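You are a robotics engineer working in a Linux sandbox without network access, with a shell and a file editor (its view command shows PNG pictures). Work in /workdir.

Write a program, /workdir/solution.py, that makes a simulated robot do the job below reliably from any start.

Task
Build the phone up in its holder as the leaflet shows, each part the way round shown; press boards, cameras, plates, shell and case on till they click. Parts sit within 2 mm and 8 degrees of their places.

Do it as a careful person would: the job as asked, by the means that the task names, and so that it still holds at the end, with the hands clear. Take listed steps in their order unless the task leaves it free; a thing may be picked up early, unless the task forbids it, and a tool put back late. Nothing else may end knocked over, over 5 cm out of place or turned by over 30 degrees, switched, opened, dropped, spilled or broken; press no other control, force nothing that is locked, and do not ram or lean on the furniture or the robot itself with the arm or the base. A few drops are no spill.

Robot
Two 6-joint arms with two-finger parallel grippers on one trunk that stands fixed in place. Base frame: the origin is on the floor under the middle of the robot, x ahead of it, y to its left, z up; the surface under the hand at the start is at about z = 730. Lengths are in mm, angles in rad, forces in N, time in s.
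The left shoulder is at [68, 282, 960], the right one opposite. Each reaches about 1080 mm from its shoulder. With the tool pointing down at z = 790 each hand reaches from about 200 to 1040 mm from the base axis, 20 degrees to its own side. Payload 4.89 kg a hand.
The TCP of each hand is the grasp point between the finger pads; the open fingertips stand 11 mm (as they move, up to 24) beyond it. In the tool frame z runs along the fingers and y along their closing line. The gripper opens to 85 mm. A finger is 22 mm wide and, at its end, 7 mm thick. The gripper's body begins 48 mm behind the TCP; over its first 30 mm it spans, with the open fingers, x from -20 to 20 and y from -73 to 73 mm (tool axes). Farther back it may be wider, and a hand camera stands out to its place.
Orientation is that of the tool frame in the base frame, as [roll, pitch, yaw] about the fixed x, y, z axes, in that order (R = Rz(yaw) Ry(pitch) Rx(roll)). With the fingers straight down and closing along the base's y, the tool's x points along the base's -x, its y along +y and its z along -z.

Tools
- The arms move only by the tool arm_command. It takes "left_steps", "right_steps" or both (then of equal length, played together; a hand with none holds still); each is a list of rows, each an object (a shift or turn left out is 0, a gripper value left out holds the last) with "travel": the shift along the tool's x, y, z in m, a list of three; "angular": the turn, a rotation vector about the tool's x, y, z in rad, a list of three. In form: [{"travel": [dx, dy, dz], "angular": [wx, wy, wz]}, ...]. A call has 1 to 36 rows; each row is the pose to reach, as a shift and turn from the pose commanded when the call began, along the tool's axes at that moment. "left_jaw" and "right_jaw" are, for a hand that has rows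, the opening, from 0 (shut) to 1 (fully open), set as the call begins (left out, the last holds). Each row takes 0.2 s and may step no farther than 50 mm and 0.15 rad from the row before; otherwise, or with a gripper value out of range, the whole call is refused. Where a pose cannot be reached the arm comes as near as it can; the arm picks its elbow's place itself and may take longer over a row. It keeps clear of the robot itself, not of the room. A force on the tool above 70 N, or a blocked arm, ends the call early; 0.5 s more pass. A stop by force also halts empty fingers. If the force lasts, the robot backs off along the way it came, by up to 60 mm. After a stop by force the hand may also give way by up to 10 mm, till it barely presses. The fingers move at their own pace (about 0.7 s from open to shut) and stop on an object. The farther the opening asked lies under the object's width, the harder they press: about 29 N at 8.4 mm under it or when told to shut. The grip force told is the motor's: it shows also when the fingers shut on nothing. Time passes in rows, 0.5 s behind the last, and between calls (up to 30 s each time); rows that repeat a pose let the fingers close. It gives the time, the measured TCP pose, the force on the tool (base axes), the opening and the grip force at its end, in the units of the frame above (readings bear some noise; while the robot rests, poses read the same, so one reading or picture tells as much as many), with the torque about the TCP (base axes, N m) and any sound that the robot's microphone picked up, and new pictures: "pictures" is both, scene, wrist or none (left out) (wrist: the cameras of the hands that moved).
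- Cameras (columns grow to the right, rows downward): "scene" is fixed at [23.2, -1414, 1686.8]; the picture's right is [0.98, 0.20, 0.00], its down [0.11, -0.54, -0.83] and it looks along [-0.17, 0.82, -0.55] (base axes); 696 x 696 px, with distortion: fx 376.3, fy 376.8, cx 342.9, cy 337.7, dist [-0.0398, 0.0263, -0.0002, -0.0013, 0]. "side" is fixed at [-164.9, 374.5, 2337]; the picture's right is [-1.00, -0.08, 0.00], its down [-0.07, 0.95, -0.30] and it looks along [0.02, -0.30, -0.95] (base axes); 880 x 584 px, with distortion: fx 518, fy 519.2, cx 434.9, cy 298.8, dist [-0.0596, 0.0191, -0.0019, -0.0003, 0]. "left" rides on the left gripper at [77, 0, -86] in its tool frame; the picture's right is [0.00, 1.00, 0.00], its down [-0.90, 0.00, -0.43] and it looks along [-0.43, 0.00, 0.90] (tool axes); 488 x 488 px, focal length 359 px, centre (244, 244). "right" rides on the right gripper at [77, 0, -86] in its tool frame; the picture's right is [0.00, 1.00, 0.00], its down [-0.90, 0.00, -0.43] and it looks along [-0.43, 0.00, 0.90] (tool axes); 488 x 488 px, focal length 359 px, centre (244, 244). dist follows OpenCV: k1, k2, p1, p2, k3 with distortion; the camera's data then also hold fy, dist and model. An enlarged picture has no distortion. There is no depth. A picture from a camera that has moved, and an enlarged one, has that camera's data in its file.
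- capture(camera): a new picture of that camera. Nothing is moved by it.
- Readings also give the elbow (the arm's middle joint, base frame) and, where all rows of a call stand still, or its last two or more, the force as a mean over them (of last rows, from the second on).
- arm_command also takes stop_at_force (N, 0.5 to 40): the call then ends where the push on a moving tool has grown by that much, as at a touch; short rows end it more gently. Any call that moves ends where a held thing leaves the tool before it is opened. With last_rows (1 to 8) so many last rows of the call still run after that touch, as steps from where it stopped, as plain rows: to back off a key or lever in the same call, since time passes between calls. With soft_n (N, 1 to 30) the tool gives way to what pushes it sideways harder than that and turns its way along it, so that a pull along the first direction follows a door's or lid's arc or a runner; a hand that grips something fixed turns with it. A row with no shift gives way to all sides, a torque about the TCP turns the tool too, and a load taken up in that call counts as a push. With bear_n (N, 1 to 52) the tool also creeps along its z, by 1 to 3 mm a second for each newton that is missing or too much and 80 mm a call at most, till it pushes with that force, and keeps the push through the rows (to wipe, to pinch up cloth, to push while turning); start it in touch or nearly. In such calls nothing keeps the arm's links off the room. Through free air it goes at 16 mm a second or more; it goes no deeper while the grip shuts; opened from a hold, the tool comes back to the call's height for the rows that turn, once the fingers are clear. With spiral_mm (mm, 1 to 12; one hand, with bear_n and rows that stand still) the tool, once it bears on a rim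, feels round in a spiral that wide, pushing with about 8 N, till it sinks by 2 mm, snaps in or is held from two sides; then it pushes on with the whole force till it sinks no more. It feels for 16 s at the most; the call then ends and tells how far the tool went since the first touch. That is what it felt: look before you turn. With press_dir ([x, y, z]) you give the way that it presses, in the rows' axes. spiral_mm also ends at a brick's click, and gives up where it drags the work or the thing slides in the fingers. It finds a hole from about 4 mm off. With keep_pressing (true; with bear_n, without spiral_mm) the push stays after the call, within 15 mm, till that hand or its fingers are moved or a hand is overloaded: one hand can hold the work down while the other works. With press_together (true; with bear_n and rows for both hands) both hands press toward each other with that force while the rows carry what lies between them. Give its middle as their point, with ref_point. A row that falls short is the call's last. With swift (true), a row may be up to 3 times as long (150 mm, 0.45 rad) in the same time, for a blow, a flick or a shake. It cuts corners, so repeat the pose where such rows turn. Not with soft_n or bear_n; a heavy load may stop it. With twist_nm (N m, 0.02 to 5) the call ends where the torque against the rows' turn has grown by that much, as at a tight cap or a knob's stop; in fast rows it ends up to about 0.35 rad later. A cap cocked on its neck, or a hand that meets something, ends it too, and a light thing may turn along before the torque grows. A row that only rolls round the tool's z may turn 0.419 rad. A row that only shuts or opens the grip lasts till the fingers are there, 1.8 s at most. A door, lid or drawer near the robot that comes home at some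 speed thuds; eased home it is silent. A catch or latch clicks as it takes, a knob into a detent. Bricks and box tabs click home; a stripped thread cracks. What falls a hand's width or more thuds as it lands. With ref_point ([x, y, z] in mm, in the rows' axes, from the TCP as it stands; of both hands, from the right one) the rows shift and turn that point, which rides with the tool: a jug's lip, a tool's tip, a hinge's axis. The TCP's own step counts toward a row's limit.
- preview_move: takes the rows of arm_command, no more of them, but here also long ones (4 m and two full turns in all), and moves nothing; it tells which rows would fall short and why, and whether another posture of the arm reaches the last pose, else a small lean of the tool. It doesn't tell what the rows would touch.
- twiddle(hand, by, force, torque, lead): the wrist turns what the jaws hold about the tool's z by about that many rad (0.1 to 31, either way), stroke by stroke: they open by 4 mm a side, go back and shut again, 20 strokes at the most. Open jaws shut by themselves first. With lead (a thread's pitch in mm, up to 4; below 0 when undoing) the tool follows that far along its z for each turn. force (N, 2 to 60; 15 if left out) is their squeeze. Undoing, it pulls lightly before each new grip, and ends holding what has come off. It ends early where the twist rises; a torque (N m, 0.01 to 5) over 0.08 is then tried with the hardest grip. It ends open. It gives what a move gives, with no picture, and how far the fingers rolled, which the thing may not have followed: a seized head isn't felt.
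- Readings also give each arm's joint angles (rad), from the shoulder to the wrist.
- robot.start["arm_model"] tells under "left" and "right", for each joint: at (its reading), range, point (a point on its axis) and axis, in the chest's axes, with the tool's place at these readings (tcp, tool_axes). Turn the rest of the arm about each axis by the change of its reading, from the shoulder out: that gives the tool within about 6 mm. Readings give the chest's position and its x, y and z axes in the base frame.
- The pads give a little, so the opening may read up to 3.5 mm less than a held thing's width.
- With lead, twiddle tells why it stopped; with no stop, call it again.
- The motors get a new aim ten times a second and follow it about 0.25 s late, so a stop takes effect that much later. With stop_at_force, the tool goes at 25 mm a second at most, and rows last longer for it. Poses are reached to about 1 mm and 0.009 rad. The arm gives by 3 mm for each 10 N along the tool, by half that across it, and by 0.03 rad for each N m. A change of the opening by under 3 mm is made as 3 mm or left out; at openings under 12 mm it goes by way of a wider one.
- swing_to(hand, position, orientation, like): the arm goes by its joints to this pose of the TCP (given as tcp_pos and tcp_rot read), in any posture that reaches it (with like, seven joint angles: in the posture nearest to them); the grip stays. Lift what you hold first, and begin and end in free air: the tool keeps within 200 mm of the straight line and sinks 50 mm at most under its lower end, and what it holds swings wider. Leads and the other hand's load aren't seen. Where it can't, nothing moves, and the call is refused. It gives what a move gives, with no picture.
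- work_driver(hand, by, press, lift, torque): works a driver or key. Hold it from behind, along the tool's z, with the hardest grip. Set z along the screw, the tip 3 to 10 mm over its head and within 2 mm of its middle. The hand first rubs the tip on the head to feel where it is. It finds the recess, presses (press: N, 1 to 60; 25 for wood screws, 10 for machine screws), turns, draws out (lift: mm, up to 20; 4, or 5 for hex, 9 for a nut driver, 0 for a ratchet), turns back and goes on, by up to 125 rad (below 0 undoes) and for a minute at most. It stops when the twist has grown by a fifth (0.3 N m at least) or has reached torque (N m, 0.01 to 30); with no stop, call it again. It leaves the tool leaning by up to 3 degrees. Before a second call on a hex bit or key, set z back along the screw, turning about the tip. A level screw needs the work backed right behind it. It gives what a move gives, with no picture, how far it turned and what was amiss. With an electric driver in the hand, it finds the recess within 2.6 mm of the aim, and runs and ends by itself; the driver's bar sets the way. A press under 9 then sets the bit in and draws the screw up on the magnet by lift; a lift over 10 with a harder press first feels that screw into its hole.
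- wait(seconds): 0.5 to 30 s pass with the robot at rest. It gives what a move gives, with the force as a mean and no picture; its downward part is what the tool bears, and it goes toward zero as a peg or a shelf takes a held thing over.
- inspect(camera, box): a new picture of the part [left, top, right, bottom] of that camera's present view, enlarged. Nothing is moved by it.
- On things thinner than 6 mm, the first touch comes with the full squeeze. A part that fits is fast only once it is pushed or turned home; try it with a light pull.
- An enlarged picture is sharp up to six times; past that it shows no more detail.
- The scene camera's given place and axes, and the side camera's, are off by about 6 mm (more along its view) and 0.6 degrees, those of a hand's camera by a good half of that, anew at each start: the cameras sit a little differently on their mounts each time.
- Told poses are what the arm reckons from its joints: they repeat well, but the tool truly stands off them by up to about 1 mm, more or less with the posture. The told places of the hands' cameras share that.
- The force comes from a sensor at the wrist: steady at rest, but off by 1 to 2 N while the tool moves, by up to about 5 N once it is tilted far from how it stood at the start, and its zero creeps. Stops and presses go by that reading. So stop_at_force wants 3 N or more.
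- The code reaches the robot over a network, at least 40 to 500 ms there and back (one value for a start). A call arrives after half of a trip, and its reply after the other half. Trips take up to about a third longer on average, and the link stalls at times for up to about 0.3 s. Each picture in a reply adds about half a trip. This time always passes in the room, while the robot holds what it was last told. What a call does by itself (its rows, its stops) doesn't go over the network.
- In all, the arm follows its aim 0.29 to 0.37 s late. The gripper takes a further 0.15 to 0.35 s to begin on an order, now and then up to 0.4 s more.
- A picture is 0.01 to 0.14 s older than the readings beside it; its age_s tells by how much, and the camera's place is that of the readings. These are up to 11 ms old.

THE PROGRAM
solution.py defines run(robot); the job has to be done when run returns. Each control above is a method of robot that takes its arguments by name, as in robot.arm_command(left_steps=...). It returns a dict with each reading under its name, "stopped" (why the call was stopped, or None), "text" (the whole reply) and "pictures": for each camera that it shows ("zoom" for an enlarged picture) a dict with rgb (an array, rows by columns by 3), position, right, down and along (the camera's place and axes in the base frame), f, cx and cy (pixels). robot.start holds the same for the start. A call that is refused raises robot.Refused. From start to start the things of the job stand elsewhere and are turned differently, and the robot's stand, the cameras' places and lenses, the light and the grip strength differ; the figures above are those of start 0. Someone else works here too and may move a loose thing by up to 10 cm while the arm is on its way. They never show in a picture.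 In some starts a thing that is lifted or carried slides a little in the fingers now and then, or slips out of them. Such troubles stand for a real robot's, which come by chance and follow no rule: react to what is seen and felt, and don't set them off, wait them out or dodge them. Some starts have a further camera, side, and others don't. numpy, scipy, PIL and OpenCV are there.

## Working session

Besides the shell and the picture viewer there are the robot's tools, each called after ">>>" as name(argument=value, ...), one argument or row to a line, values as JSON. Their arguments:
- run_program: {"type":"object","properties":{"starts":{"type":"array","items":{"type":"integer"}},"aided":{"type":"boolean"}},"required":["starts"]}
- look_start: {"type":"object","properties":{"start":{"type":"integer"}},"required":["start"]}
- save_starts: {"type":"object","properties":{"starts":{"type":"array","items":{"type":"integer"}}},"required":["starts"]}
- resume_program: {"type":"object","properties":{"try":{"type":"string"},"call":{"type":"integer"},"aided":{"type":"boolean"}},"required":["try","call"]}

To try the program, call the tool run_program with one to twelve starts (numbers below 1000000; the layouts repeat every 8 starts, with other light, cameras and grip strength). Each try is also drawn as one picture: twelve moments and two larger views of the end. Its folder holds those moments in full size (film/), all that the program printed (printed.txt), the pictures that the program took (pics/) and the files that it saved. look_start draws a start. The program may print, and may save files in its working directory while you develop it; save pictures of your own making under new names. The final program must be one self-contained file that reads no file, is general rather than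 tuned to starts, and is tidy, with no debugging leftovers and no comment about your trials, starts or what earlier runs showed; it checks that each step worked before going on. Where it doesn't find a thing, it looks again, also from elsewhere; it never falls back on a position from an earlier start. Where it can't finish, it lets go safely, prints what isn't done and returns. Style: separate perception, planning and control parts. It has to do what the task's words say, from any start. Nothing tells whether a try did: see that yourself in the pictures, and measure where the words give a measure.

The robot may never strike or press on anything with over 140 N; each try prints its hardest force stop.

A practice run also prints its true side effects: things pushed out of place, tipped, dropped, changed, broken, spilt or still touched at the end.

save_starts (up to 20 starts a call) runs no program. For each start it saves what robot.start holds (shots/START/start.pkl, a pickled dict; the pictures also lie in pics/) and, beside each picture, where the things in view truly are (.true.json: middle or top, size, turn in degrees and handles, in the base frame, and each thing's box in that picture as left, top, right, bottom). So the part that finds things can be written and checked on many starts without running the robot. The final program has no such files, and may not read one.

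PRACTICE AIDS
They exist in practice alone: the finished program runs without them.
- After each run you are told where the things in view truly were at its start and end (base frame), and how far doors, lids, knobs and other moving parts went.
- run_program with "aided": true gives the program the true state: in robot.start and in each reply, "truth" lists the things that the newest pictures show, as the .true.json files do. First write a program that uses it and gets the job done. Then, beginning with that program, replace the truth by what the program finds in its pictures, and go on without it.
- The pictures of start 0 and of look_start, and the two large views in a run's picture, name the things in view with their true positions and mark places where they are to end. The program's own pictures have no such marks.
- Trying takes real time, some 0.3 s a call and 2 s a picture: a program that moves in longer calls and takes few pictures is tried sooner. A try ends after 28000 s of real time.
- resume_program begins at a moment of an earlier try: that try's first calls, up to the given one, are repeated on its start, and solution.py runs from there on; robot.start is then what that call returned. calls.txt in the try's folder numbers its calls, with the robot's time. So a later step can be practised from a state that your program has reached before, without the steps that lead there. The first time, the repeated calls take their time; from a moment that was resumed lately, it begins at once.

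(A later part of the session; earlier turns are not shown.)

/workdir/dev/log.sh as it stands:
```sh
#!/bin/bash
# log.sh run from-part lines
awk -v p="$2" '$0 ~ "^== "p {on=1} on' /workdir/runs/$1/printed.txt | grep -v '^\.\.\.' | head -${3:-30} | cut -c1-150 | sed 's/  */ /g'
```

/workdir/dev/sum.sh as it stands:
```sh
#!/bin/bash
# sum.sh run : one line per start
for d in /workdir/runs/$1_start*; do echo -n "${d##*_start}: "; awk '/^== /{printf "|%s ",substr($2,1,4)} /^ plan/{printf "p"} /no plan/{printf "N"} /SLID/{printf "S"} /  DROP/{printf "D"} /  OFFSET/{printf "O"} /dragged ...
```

>>> run_program(
  starts=[0,3,5,10,12,15],
  aided=true,
)

```text
start 0: the program ran to its end; ended at 1255 s after 745 calls; force stops 0; side effects: none; picture: runs/040_start0/film.png
truly, at the start (base frame, mm): vibration motor middle [440.0, 140.0, 743.0], turned -90.0 degrees; earpiece middle [583.0, 247.0, 736.0], turned -97.0 degrees; loudspeaker middle [481.0, 217.0, 736.0], turned -92.0 degrees; lithium battery middle [630.0, -165.0, 743.0], turned -90.0 degrees; sim carrier middle [630.0, -250.0, 741.0], turned -90.0 degrees; main board middle [530.0, 195.0, 741.0], turned -90.0 degrees; board shield middle [602.0, 197.0, 739.0], turned -95.0 degrees; large camera middle [440.0, 195.0, 744.0], turned -90.0 degrees; small camera middle [530.0, 140.0, 743.0], turned -90.0 degrees; charging board middle [606.0, 156.0, 739.0], turned -92.0 degrees; antenna plate middle [530.0, 255.0, 741.0], turned -90.0 degrees; rear shell middle [440.0, -200.0, 743.0], turned -90.0 degrees; bumper case middle [536.0, -212.0, 745.0], turned -96.0 degrees; precision driver middle [626.0, 351.0, 795.0], turned -90.0 degrees; precision driver middle [626.0, 387.0,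 795.0], turned -90.0 degrees; precision driver middle [662.0, 351.0, 795.0], turned -90.0 degrees
truly, at the end (base frame, mm): vibration motor middle [599.0, 29.0, 756.0], turned -91.0 degrees; earpiece middle [580.0, 57.0, 756.0], turned -90.0 degrees; loudspeaker middle [592.0, -51.0, 756.0], turned -90.0 degrees; lithium battery middle [580.0, -7.0, 756.0], turned -90.0 degrees; sim carrier middle [563.0, 39.0, 753.0], turned -90.0 degrees; main board middle [573.0, 39.0, 757.0], turned -89.0 degrees; board shield middle [573.0, 39.0, 760.0], turned -90.0 degrees; large camera middle [599.0, 54.0, 757.0], turned -91.0 degrees; small camera middle [599.0, 40.0, 756.0], turned -88.0 degrees; charging board middle [567.0, -50.0, 755.0], turned -92.0 degrees; antenna plate middle [580.0, -50.0, 760.0], turned -88.0 degrees; rear shell middle [580.0, 0.0, 759.0], turned -90.0 degrees; bumper case middle [580.0, 0.0, 758.0], turned -90.0 degrees; precision driver middle [626.0, 387.0, 795.0], turned -90.0 degrees; precision driver middle [626.0, 423.0, 795.0], turned -90.0 degrees; precision driver middle [626.0, 351.0, 795.0], turned -90.0 degrees
                                                                                                                                                                                                                                                                                                                                                                                                                                                                                                                                                                                                                                                                                                                                                                                                                                                                                                                                                                                                                                                                                                                                                                                                                                                                            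                                                                                                                                                                                                                                                                                                                                                                                                                                                                                                                                                                                                                                                                                                                                                                                                                                                                                                                                                                                                                                                                                                                                                                                                                                                                                                                      .

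start 3: the program ran to its end; ended at 2020 s after 1182 calls; force stops 0; side effects: none; picture: runs/040_start3/film.png
truly, at the start (base frame, mm): earpiece middle [620.0, 255.0, 743.0], turned -90.0 degrees; loudspeaker middle [434.0, 238.0, 736.0], turned -90.0 degrees; lithium battery middle [630.0, -165.0, 743.0], turned -90.0 degrees; sim carrier middle [632.0, -238.0, 737.0], turned -99.0 degrees; main board middle [530.0, 195.0, 741.0], turned -90.0 degrees; board shield middle [619.0, 206.0, 740.0], turned -86.0 degrees; large camera middle [440.0, 195.0, 744.0], turned -90.0 degrees; small camera middle [530.0, 140.0, 743.0], turned -90.0 degrees; charging board middle [579.0, 166.0, 735.0], turned -93.0 degrees; antenna plate middle [565.0, 255.0, 738.0], turned -90.0 degrees; rear shell middle [440.0, -200.0, 743.0], turned -90.0 degrees; bumper case middle [535.0, -200.0, 745.0], turned -90.0 degrees; precision driver middle [626.0, 351.0, 795.0], turned -90.0 degrees; precision driver middle [662.0, 351.0, 795.0], turned -90.0 degrees; precision driver middle [626.0, 387.0, 795.0], turned -90.0 degrees; precision driver middle [662.0, 387.0, 795.0], turned -90.0 degrees
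truly, at the end (base frame, mm): earpiece middle [580.0, 58.0, 756.0], turned -90.0 degrees; loudspeaker middle [592.0, -50.0, 756.0], turned -89.0 degrees; lithium battery middle [580.0, -7.0, 756.0], turned -90.0 degrees; sim carrier middle [563.0, 39.0, 753.0], turned -90.0 degrees; main board middle [573.0, 39.0, 757.0], turned -90.0 degrees; board shield middle [573.0, 39.0, 760.0], turned -90.0 degrees; large camera middle [599.0, 54.0, 757.0], turned -91.0 degrees; small camera middle [599.0, 40.0, 756.0], turned -90.0 degrees; charging board middle [567.0, -50.0, 755.0], turned -90.0 degrees; antenna plate middle [580.0, -50.0, 760.0], turned -90.0 degrees; rear shell middle [580.0, 0.0, 759.0], turned -90.0 degrees; bumper case middle [580.0, 0.0, 758.0], turned -90.0 degrees; precision driver middle [626.0, 387.0, 795.0], turned -90.0 degrees; precision driver middle [626.0, 423.0, 795.0], turned -90.0 degrees; precision driver middle [626.0, 351.0, 795.0], turned -90.0 degrees; precision driver middle [626.0, 459.0, 795.0], turned -90.0 degrees
                                                                                                                                                                                                                                                                                                                                                                                                                                                                                                                                                                                                                                                                                                                                                                                                                                                                                                                                                                                                                                                                                                                                                                                                                                                                                                                                                                             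                                                                                                                                                                                                                                                                                                                                                                                                                                                                                                                                                                                                                                                                                                                                                                                                                                                                                                                                                                                                                                                                                                                                                                                                                     .

start 5: the program ran to its end; ended at 1973 s after 1099 calls; force stops 0; side effects: none; picture: runs/040_start5/film.png
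truly, at the start (base frame, mm): earpiece middle [607.0, 250.0, 738.0], turned -61.0 degrees; loudspeaker middle [475.0, 192.0, 736.0], turned -97.0 degrees; lithium battery middle [630.0, -165.0, 743.0], turned -90.0 degrees; sim carrier middle [630.0, -250.0, 741.0], turned -90.0 degrees; main board middle [530.0, 177.0, 739.0], turned -91.0 degrees; board shield middle [620.0, 179.0, 738.0], turned -94.0 degrees; small camera middle [530.0, 140.0, 743.0], turned -90.0 degrees; charging board middle [620.0, 140.0, 742.0], turned -90.0 degrees; antenna plate middle [530.0, 255.0, 741.0], turned -90.0 degrees; rear shell middle [440.0, -200.0, 743.0], turned -90.0 degrees; bumper case middle [535.0, -200.0, 745.0], turned -90.0 degrees; precision driver middle [662.0, 351.0, 795.0], turned -90.0 degrees; precision driver middle [626.0, 351.0, 795.0], turned -90.0 degrees; precision driver middle [662.0, 387.0, 795.0], turned -90.0 degrees; precision driver middle [626.0, 387.0, 795.0], turned -90.0 degrees; precision driver middle [662.0, 423.0, 795.0], turned -90.0 degrees
truly, at the end (base frame, mm): earpiece middle [580.0, 57.0, 756.0], turned -90.0 degrees; loudspeaker middle [592.0, -51.0, 756.0], turned -89.0 degrees; lithium battery middle [581.0, -7.0, 756.0], turned -90.0 degrees; main board middle [573.0, 39.0, 757.0], turned -90.0 degrees; board shield middle [573.0, 39.0, 760.0], turned -90.0 degrees; small camera middle [599.0, 40.0, 756.0], turned -90.0 degrees; charging board middle [567.0, -50.0, 755.0], turned -89.0 degrees; antenna plate middle [580.0, -50.0, 760.0], turned -90.0 degrees; rear shell middle [580.0, 0.0, 759.0], turned -90.0 degrees; bumper case middle [580.0, 0.0, 758.0], turned -90.0 degrees; precision driver middle [626.0,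 387.0, 795.0], turned -90.0 degrees; precision driver middle [626.0, 423.0, 795.0], turned -90.0 degrees; precision driver middle [626.0, 351.0, 795.0], turned -90.0 degrees; precision driver middle [626.0, 459.0, 795.0], turned -90.0 degrees; bit ring middle [435.0, 405.0, 741.0], turned -90.0 degrees; spare bit middle [548.0, 392.0, 748.0], turned -90.0 degrees
                                                                                                                                                                                                                                                                                                                                                                                                                                                                                                                                                                                                                                                                                                                                                                                                                                                                                                                                                                                                                                                                                                                                                                                                                                                                                                                                                                                                                                                                                                                                                                                                                                                                                                                                                                                                                                                                                                                                                                                                                                                                                                                 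                                                                                                                                                                                                                                                                                                                                                                                                                                                                                 .

start 10: the program ran to its end; ended at 2422 s after 1439 calls; force stops 0; side effects: none; picture: runs/040_start10/film.png
truly, at the start (base frame, mm): vibration motor middle [440.0, 140.0, 743.0], turned -90.0 degrees; earpiece middle [585.0, 151.0, 736.0], turned -110.0 degrees; loudspeaker middle [480.0, 189.0, 736.0], turned -81.0 degrees; lithium battery middle [630.0, -165.0, 743.0], turned -90.0 degrees; sim carrier middle [634.0, -238.0, 737.0], turned -104.0 degrees; main board middle [549.0, 197.0, 740.0], turned -84.0 degrees; board shield middle [620.0, 195.0, 741.0], turned -90.0 degrees; large camera middle [440.0, 195.0, 744.0], turned -90.0 degrees; small camera middle [530.0, 140.0, 743.0], turned -90.0 degrees; charging board middle [620.0, 140.0, 742.0], turned -90.0 degrees; antenna plate middle [549.0, 255.0, 741.0], turned -90.0 degrees; rear shell middle [440.0, -200.0, 743.0], turned -90.0 degrees; bumper case middle [535.0, -200.0, 745.0], turned -90.0 degrees; precision driver middle [626.0, 351.0, 795.0], turned -90.0 degrees; precision driver middle [662.0, 351.0, 795.0], turned -90.0 degrees; precision driver middle [626.0, 387.0, 795.0], turned -90.0 degrees
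truly, at the end (base frame, mm): vibration motor middle [599.0, 30.0, 756.0], turned -89.0 degrees; earpiece middle [581.0, 58.0, 756.0], turned -90.0 degrees; loudspeaker middle [592.0, -50.0, 756.0], turned -90.0 degrees; lithium battery middle [580.0, -7.0, 756.0], turned -90.0 degrees; sim carrier middle [563.0, 39.0, 753.0], turned -90.0 degrees; main board middle [573.0, 39.0, 757.0], turned -90.0 degrees; board shield middle [573.0, 39.0, 760.0], turned -90.0 degrees; large camera middle [599.0, 54.0, 757.0], turned -91.0 degrees; small camera middle [599.0, 40.0, 756.0], turned -90.0 degrees; charging board middle [567.0, -50.0, 755.0], turned -89.0 degrees; antenna plate middle [580.0, -50.0, 760.0], turned -89.0 degrees; rear shell middle [580.0, 0.0, 759.0], turned -90.0 degrees; bumper case middle [580.0, 0.0, 758.0], turned -90.0 degrees; precision driver middle [626.0, 387.0, 795.0], turned -90.0 degrees; precision driver middle [626.0, 423.0, 795.0], turned -90.0 degrees; precision driver middle [626.0, 351.0, 795.0], turned -90.0 degrees
                                                                                                                                                                                                                                                                                                                                                                                                                                                                                                                                                                                                                                                                                                                                                                                                                                                                                                                                                                                                                                                                                                                                                                                                                                                                                                                                                                               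                                                                                                                                                                                                                                                                                                                                                                                                                                                                                                                                                                                                                                                                                                                                                                                                                                                                                                                                                                                                                                                                                                                                                                                                                   .

start 12: the program ran to its end; ended at 1268 s after 681 calls; force stops 0; side effects: none; picture: runs/040_start12/film.png
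truly, at the start (base frame, mm): earpiece middle [595.0, 258.0, 736.0], turned -86.0 degrees; loudspeaker middle [461.0, 239.0, 736.0], turned -93.0 degrees; lithium battery middle [630.0, -165.0, 743.0], turned -90.0 degrees; sim carrier middle [620.0, -251.0, 740.0], turned -85.0 degrees; main board middle [530.0, 195.0, 741.0], turned -90.0 degrees; board shield middle [616.0, 217.0, 738.0], turned -79.0 degrees; small camera middle [617.0, 141.0, 743.0], turned -95.0 degrees; charging board middle [581.0, 160.0, 735.0], turned -64.0 degrees; antenna plate middle [531.0, 239.0, 738.0], turned -100.0 degrees; rear shell middle [440.0, -200.0, 743.0], turned -90.0 degrees; bumper case middle [535.0, -200.0, 745.0], turned -90.0 degrees; precision driver middle [662.0, 351.0, 795.0], turned -90.0 degrees; precision driver middle [626.0, 351.0, 795.0], turned -90.0 degrees; precision driver middle [662.0, 387.0, 795.0], turned -90.0 degrees; precision driver middle [626.0, 387.0, 795.0], turned -90.0 degrees; precision driver middle [662.0, 423.0, 795.0], turned -90.0 degrees
truly, at the end (base frame, mm): earpiece middle [581.0, 58.0, 756.0], turned -89.0 degrees; loudspeaker middle [592.0, -51.0, 756.0], turned -89.0 degrees; lithium battery middle [581.0, -8.0, 756.0], turned -90.0 degrees; sim carrier middle [563.0, 39.0, 753.0], turned -90.0 degrees; main board middle [573.0, 39.0, 757.0], turned -90.0 degrees; board shield middle [573.0, 39.0, 760.0], turned -89.0 degrees; small camera middle [599.0, 40.0, 756.0], turned -90.0 degrees; charging board middle [567.0, -50.0, 755.0], turned -92.0 degrees; antenna plate middle [580.0, -50.0, 760.0], turned -90.0 degrees; rear shell middle [580.0, 0.0, 759.0], turned -89.0 degrees; bumper case middle [580.0, 0.0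, 758.0], turned -90.0 degrees; precision driver middle [626.0, 387.0, 795.0], turned -90.0 degrees; precision driver middle [626.0, 423.0, 795.0], turned -90.0 degrees; precision driver middle [626.0, 351.0, 795.0], turned -90.0 degrees; precision driver middle [626.0, 459.0, 795.0], turned -90.0 degrees; spare bit middle [548.0, 393.0, 748.0], turned -90.0 degrees
                                                                                                                                                                                                                                                                                                                                                                                                                                                                                                                                                                                                                                                                                                                                                                                                                                                                                                                                                                                                                                                                                                                                                                                                                                                                                                                                                                                                                                                                                                                                                                                                                                                                                                                                                                                                                                                                                                                                                                                                                                                                                                               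                                                                                                                                                                                                                                                                                                                                                                                                                                                                                   .

start 15: the program ran to its end; ended at 1509 s after 828 calls; force stops 0; side effects: none; picture: runs/040_start15/film.png
truly, at the start (base frame, mm): earpiece middle [631.0, 241.0, 736.0], turned -119.0 degrees; lithium battery middle [630.0, -165.0, 743.0], turned -90.0 degrees; sim carrier middle [636.0, -251.0, 741.0], turned -93.0 degrees; main board middle [529.0, 195.0, 741.0], turned -88.0 degrees; board shield middle [618.0, 197.0, 741.0], turned -87.0 degrees; charging board middle [578.0, 149.0, 735.0], turned -80.0 degrees; antenna plate middle [530.0, 255.0, 741.0], turned -90.0 degrees; rear shell middle [440.0, -200.0, 743.0], turned -90.0 degrees; bumper case middle [541.0, -203.0, 745.0], turned -93.0 degrees; precision driver middle [662.0, 351.0, 795.0], turned -90.0 degrees; precision driver middle [626.0, 351.0, 795.0], turned -90.0 degrees; precision driver middle [662.0, 387.0, 795.0], turned -90.0 degrees; precision driver middle [626.0, 387.0, 795.0], turned -90.0 degrees; precision driver middle [662.0, 423.0, 795.0], turned -90.0 degrees; precision driver middle [626.0, 423.0, 795.0], turned -90.0 degrees; precision driver middle [626.0, 459.0, 795.0], turned -90.0 degrees
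truly, at the end (base frame, mm): earpiece middle [580.0, 57.0, 756.0], turned 90.0 degrees; lithium battery middle [581.0, -7.0, 756.0], turned -90.0 degrees; main board middle [573.0, 39.0, 757.0], turned -90.0 degrees; board shield middle [573.0, 39.0, 760.0], turned -90.0 degrees; charging board middle [567.0, -50.0, 755.0], turned -90.0 degrees; antenna plate middle [580.0, -50.0, 760.0], turned -89.0 degrees; rear shell middle [580.0, 0.0, 759.0], turned -90.0 degrees; bumper case middle [580.0, 0.0, 758.0], turned -90.0 degrees; precision driver middle [626.0, 387.0, 795.0], turned -90.0 degrees; precision driver middle [626.0, 423.0, 795.0], turned -90.0 degrees; precision driver middle [626.0, 351.0, 795.0], turned -90.0 degrees; precision driver middle [626.0, 459.0, 795.0], turned -90.0 degrees; spare bit middle [548.0, 392.0, 748.0], turned -90.0 degrees; precision driver middle [662.0, 387.0, 795.0], turned -90.0 degrees; bit ring middle [435.0, 405.0, 741.0], turned -90.0 degrees; spare bit middle [548.0, 417.0, 748.0], turned -90.0 degrees
                                                                                                                                                                                                                                                                                                                                                                                                                                                                                                                                                                                                                                                                                                                                                                                                                                                                                                                                                                                                                                                                                                                                                                                                                                                                                                                                                                               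                                                                                                                                                                                                                                                                                                                                                                                                                                                                                                                                                                                                                                                                                                                                                                                                                                                                                                                                                                                                                                                                                                                                                                                                                   .
```

```bash
cd /workdir; dev/sum.sh 040 | cut -c1-330; dev/log.sh 040_start15 earp 60 | grep -v "follow\|T: tcp\|in_hand" | cut -c1-120 | sed '/== charging/,$d'
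```

```text
0: |main pOpp*|larg p*|smal pO*|vibr p.|earp pOL!p.|char ppO*|loud pOpp.|batt pOp.|boar ppOpLp*|ante pOpnr*|rear p*|SIM p>13>-1|bump p.* [745,127]
10: |main ppO*|larg p*|smal pOp!pp*|vibr p.|earp pO(3.0)r(3.0)p!p!p!p!NnrNnrNnrNnrNnrp!NnrNnrpL!ppp.|char pO(5.6)r(5.1)pnrpnrpp*|loud pO(5.2)r(4.0)pp.|batt pOp.|boar pOpnrpnrpnrpnrpp*|ante pOpp*|rear p*|SIM pp>-1|bump p.* [1439,377]
12: |main pOpp*|larg p*|smal pO*|vibr p.|earp pO.|char ppO*|loud ppO.|batt pO.|boar pLpOpnr*|ante ppO*|rear p*|SIM pp>-0|bump p.* [681,96]
15: |main pOpp*|larg p*|smal pO*|vibr p.|earp ppOL!ppp(3.0)r.|char ppONnr*|loud pOpp.|batt pOL!p.|boar ppO*|ante pOpnr*|rear p.*|SIM pp>16>13>-1|bump p.* [828,135]
3: |main pO*|larg p*|smal pO*|vibr p.|earp pOrp!Nnrp!p!pL!pp!pp.|char ppONnr*|loud ppOpp.|batt pOL!p.|boar ppOpnrpnrpnrpnrpp*|ante pL!ppOpnr.........p*|rear p.*|SIM pp>-1|bump p.* [1182,247]
5: |main ppOpnrpnrpnrpnrpp*|larg p!p*|smal pOpp*|vibr p.|earp ppO(3.1)r.|char pOpnrpnrpnrpp*|loud pO.|batt pO.|boar ppOpnrpnrpnrpnrpp*|ante pO*|rear p.*|SIM p>-1|bump p.* [1099,332]
== earpiece (call 227, cpu 47)
 #234 measure 0.94/0.99/0.80 [ 52. 240.8 -17.5] [ -0. -0. -28.7]
 plan 0.4 w 7.2 pinch 0 slack 2.5 at [3.5 0. 1.3] pick -29/0 -> [-138. 140. -10.] 0/0
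 #242 gripped 0.68/0.36 [0.55 0.08 0.01] [ 0. -0.8 0.1] open 7.2
 drop 0.0 left 0.5 [-1.5 -0.5 0.9] [0.21 0.28 0.51]
 #256 measure 0.94/0.98/0.83 [-139.1 140.3 -10.2] [-0. -0. 0.4]
 plan 3.2 w 7.2 pinch 0 slack 2.5 at [-6.3 0. 2.4] pick 1/0 -> [-0. 58. 3.] 0/0
 #264 gripped 0.78/0.22 [ 0.57 0.01 -0.03] [-0.3 -1.3 0.1] open 7.2
 OFFSET 3.8 -0.8
 #266 stopped in row 14 (left hand): the held thing left the tool; the commanded pose is now the measured one
Trying again: the left arm was stopped in row 14 (left hand): the held thing left the tool.
 #274 measure 0.54/0.45/0.01 seat [-0.46 -1.11 0.09] [-38.4 1.6 0.9]
 #282 measure 0.82/0.68/0.44 [-36.7 76.5 -12.7] [ 34.9 85. -34.9]
 plan 1.5 w 7.2 pinch 0 slack 2.5 at [-3.6 0. -5.8] pick -45/0 -> [-138. 0. -12.] 0/0
 #290 gripped 0.80/0.01 [-0.13 0.55 -0.18] [-0.3 -0.2 -0.2] open 7.2
 drop 0.0 left -0.1 [-1.2 -0.8 0.1] [0.07 0.13 0.06]
 #305 measure 0.90/0.15/0.46 [-137.2 -0.3 -13.1] [-0.2 90. 0.2]
 plan 4.8 w 7.2 pinch 0 slack 2.5 at [-2.9 0. 0.5] pick 0/50 -> [-138. 140. -10.] 0/-40
 #318 gripped 0.74/0.03 [0.13 0.15 0.07] [-0. 0.2 -0. ] open 7.2
 drop 0.0 left 0.2 [-0.8 0.1 -1.3] [ 0. -0.05 0.29]
 #332 measure 0.94/0.95/0.82 [-138.1 139.9 -10.1] [-0. -0. 0.5]
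 plan 3.2 w 7.2 pinch 0 slack 2.5 at [-6.3 0. 2.4] pick 1/0 -> [-0. 58. 3.] 0/0
 #340 gripped 0.61/0.18 [ 0.18 -0.1 0.2 ] [-1. -0.7 -1.7] open 7.2
 drop 2.8 left 1.4 [-0.6 -0.1 2.8] [0.08 0.77 4.23]
 #354 measure 0.94/0.97/0.67 seat [-0.04 1.69 2.34] [47.2 0.2 1.6]
 #354 in_place 0.59/0.70/0.47 [ 0.09 -1.3 0.9 ] [ 0.3 -0.1 1.5]
 touch 3.05
 #362 dragged [ 1.65 -1.94 -0. ] F [-1. 0. -0.2]
 touch 0.25
 press 6 0.15 0
```

```bash
cd /workdir && ls dev dev/src && wc -l dev/src/* && cat dev/build.py
```

```text
dev:
b0.py
b1.py
b2.py
ba.pkl
bad1.pkl
bad2.pkl
base.py
build.py
cal.pkl
e1.py
e2.py
e3.py
e4.py
fits.pkl
hooks.py
lay.py
lib.py
log.sh
mont.py
ph1.pkl
ph2.pkl
pics.py
pm.py
show.py
src
src_023
src_028
src_031
src_034
src_035
src_036
src_038
src_040
stress.py
sub.py
sum.sh
t_ask.py
t_bare.py
t_bey.py
t_burn.py
t_cal.py
t_dims.py
t_drag.py
t_face.py
t_fit.py
t_hand.py
t_ik.py
t_inp.py
t_lie.py
t_mc.py
t_meas.py
t_mot.py
t_mot2.py
t_mot3.py
t_ph.py
t_ph2.py
t_plan.py
t_prof.py
t_re.py
t_search.py
t_surv.py
t_tmp.py
t_tray.py
t_v.py
t_wk.py
tab.py
vis.py
vis2.py
x1.py
x10.py
x11.py
x2.py
x3.py
x4.py
x5.py
x6.py
x7.py
x8.py
x9.py

dev/src:
00_geometry.py
10_models.py
20_perception.py
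25_finding.py
30_planning.py
40_control.py
50_job.py
   95 dev/src/00_geometry.py
  168 dev/src/10_models.py
  454 dev/src/20_perception.py
  189 dev/src/25_finding.py
  408 dev/src/30_planning.py
  217 dev/src/40_control.py
  435 dev/src/50_job.py
 1966 total
"""build.py [hooks.py] [x.py ...] [@run:call]"""
import sys,glob,os,pickle,base64
d=os.path.dirname(os.path.abspath(__file__))
src=''.join(open(f).read() for f in sorted(glob.glob(d+'/src/[0-9]*.py')))
src=src.rstrip('\n')+'\n'
for f in sys.argv[1:]:
    if f.startswith('@'):
        r,c=f[1:].split(':'); st=pickle.load(open(f'{d}/../runs/{r}/dev.pkl','rb'))['states'][int(c)]
        src+='\nSTATE = pickle.loads(base64.b64decode(%r))\n'%base64.b64encode(pickle.dumps(st))
    elif '=' in f: src+='\n'+f+'\n'
    else: src+='\n\n'+open(os.path.join(d,f)).read()
open(d+'/../solution.py','w').write(src)
```

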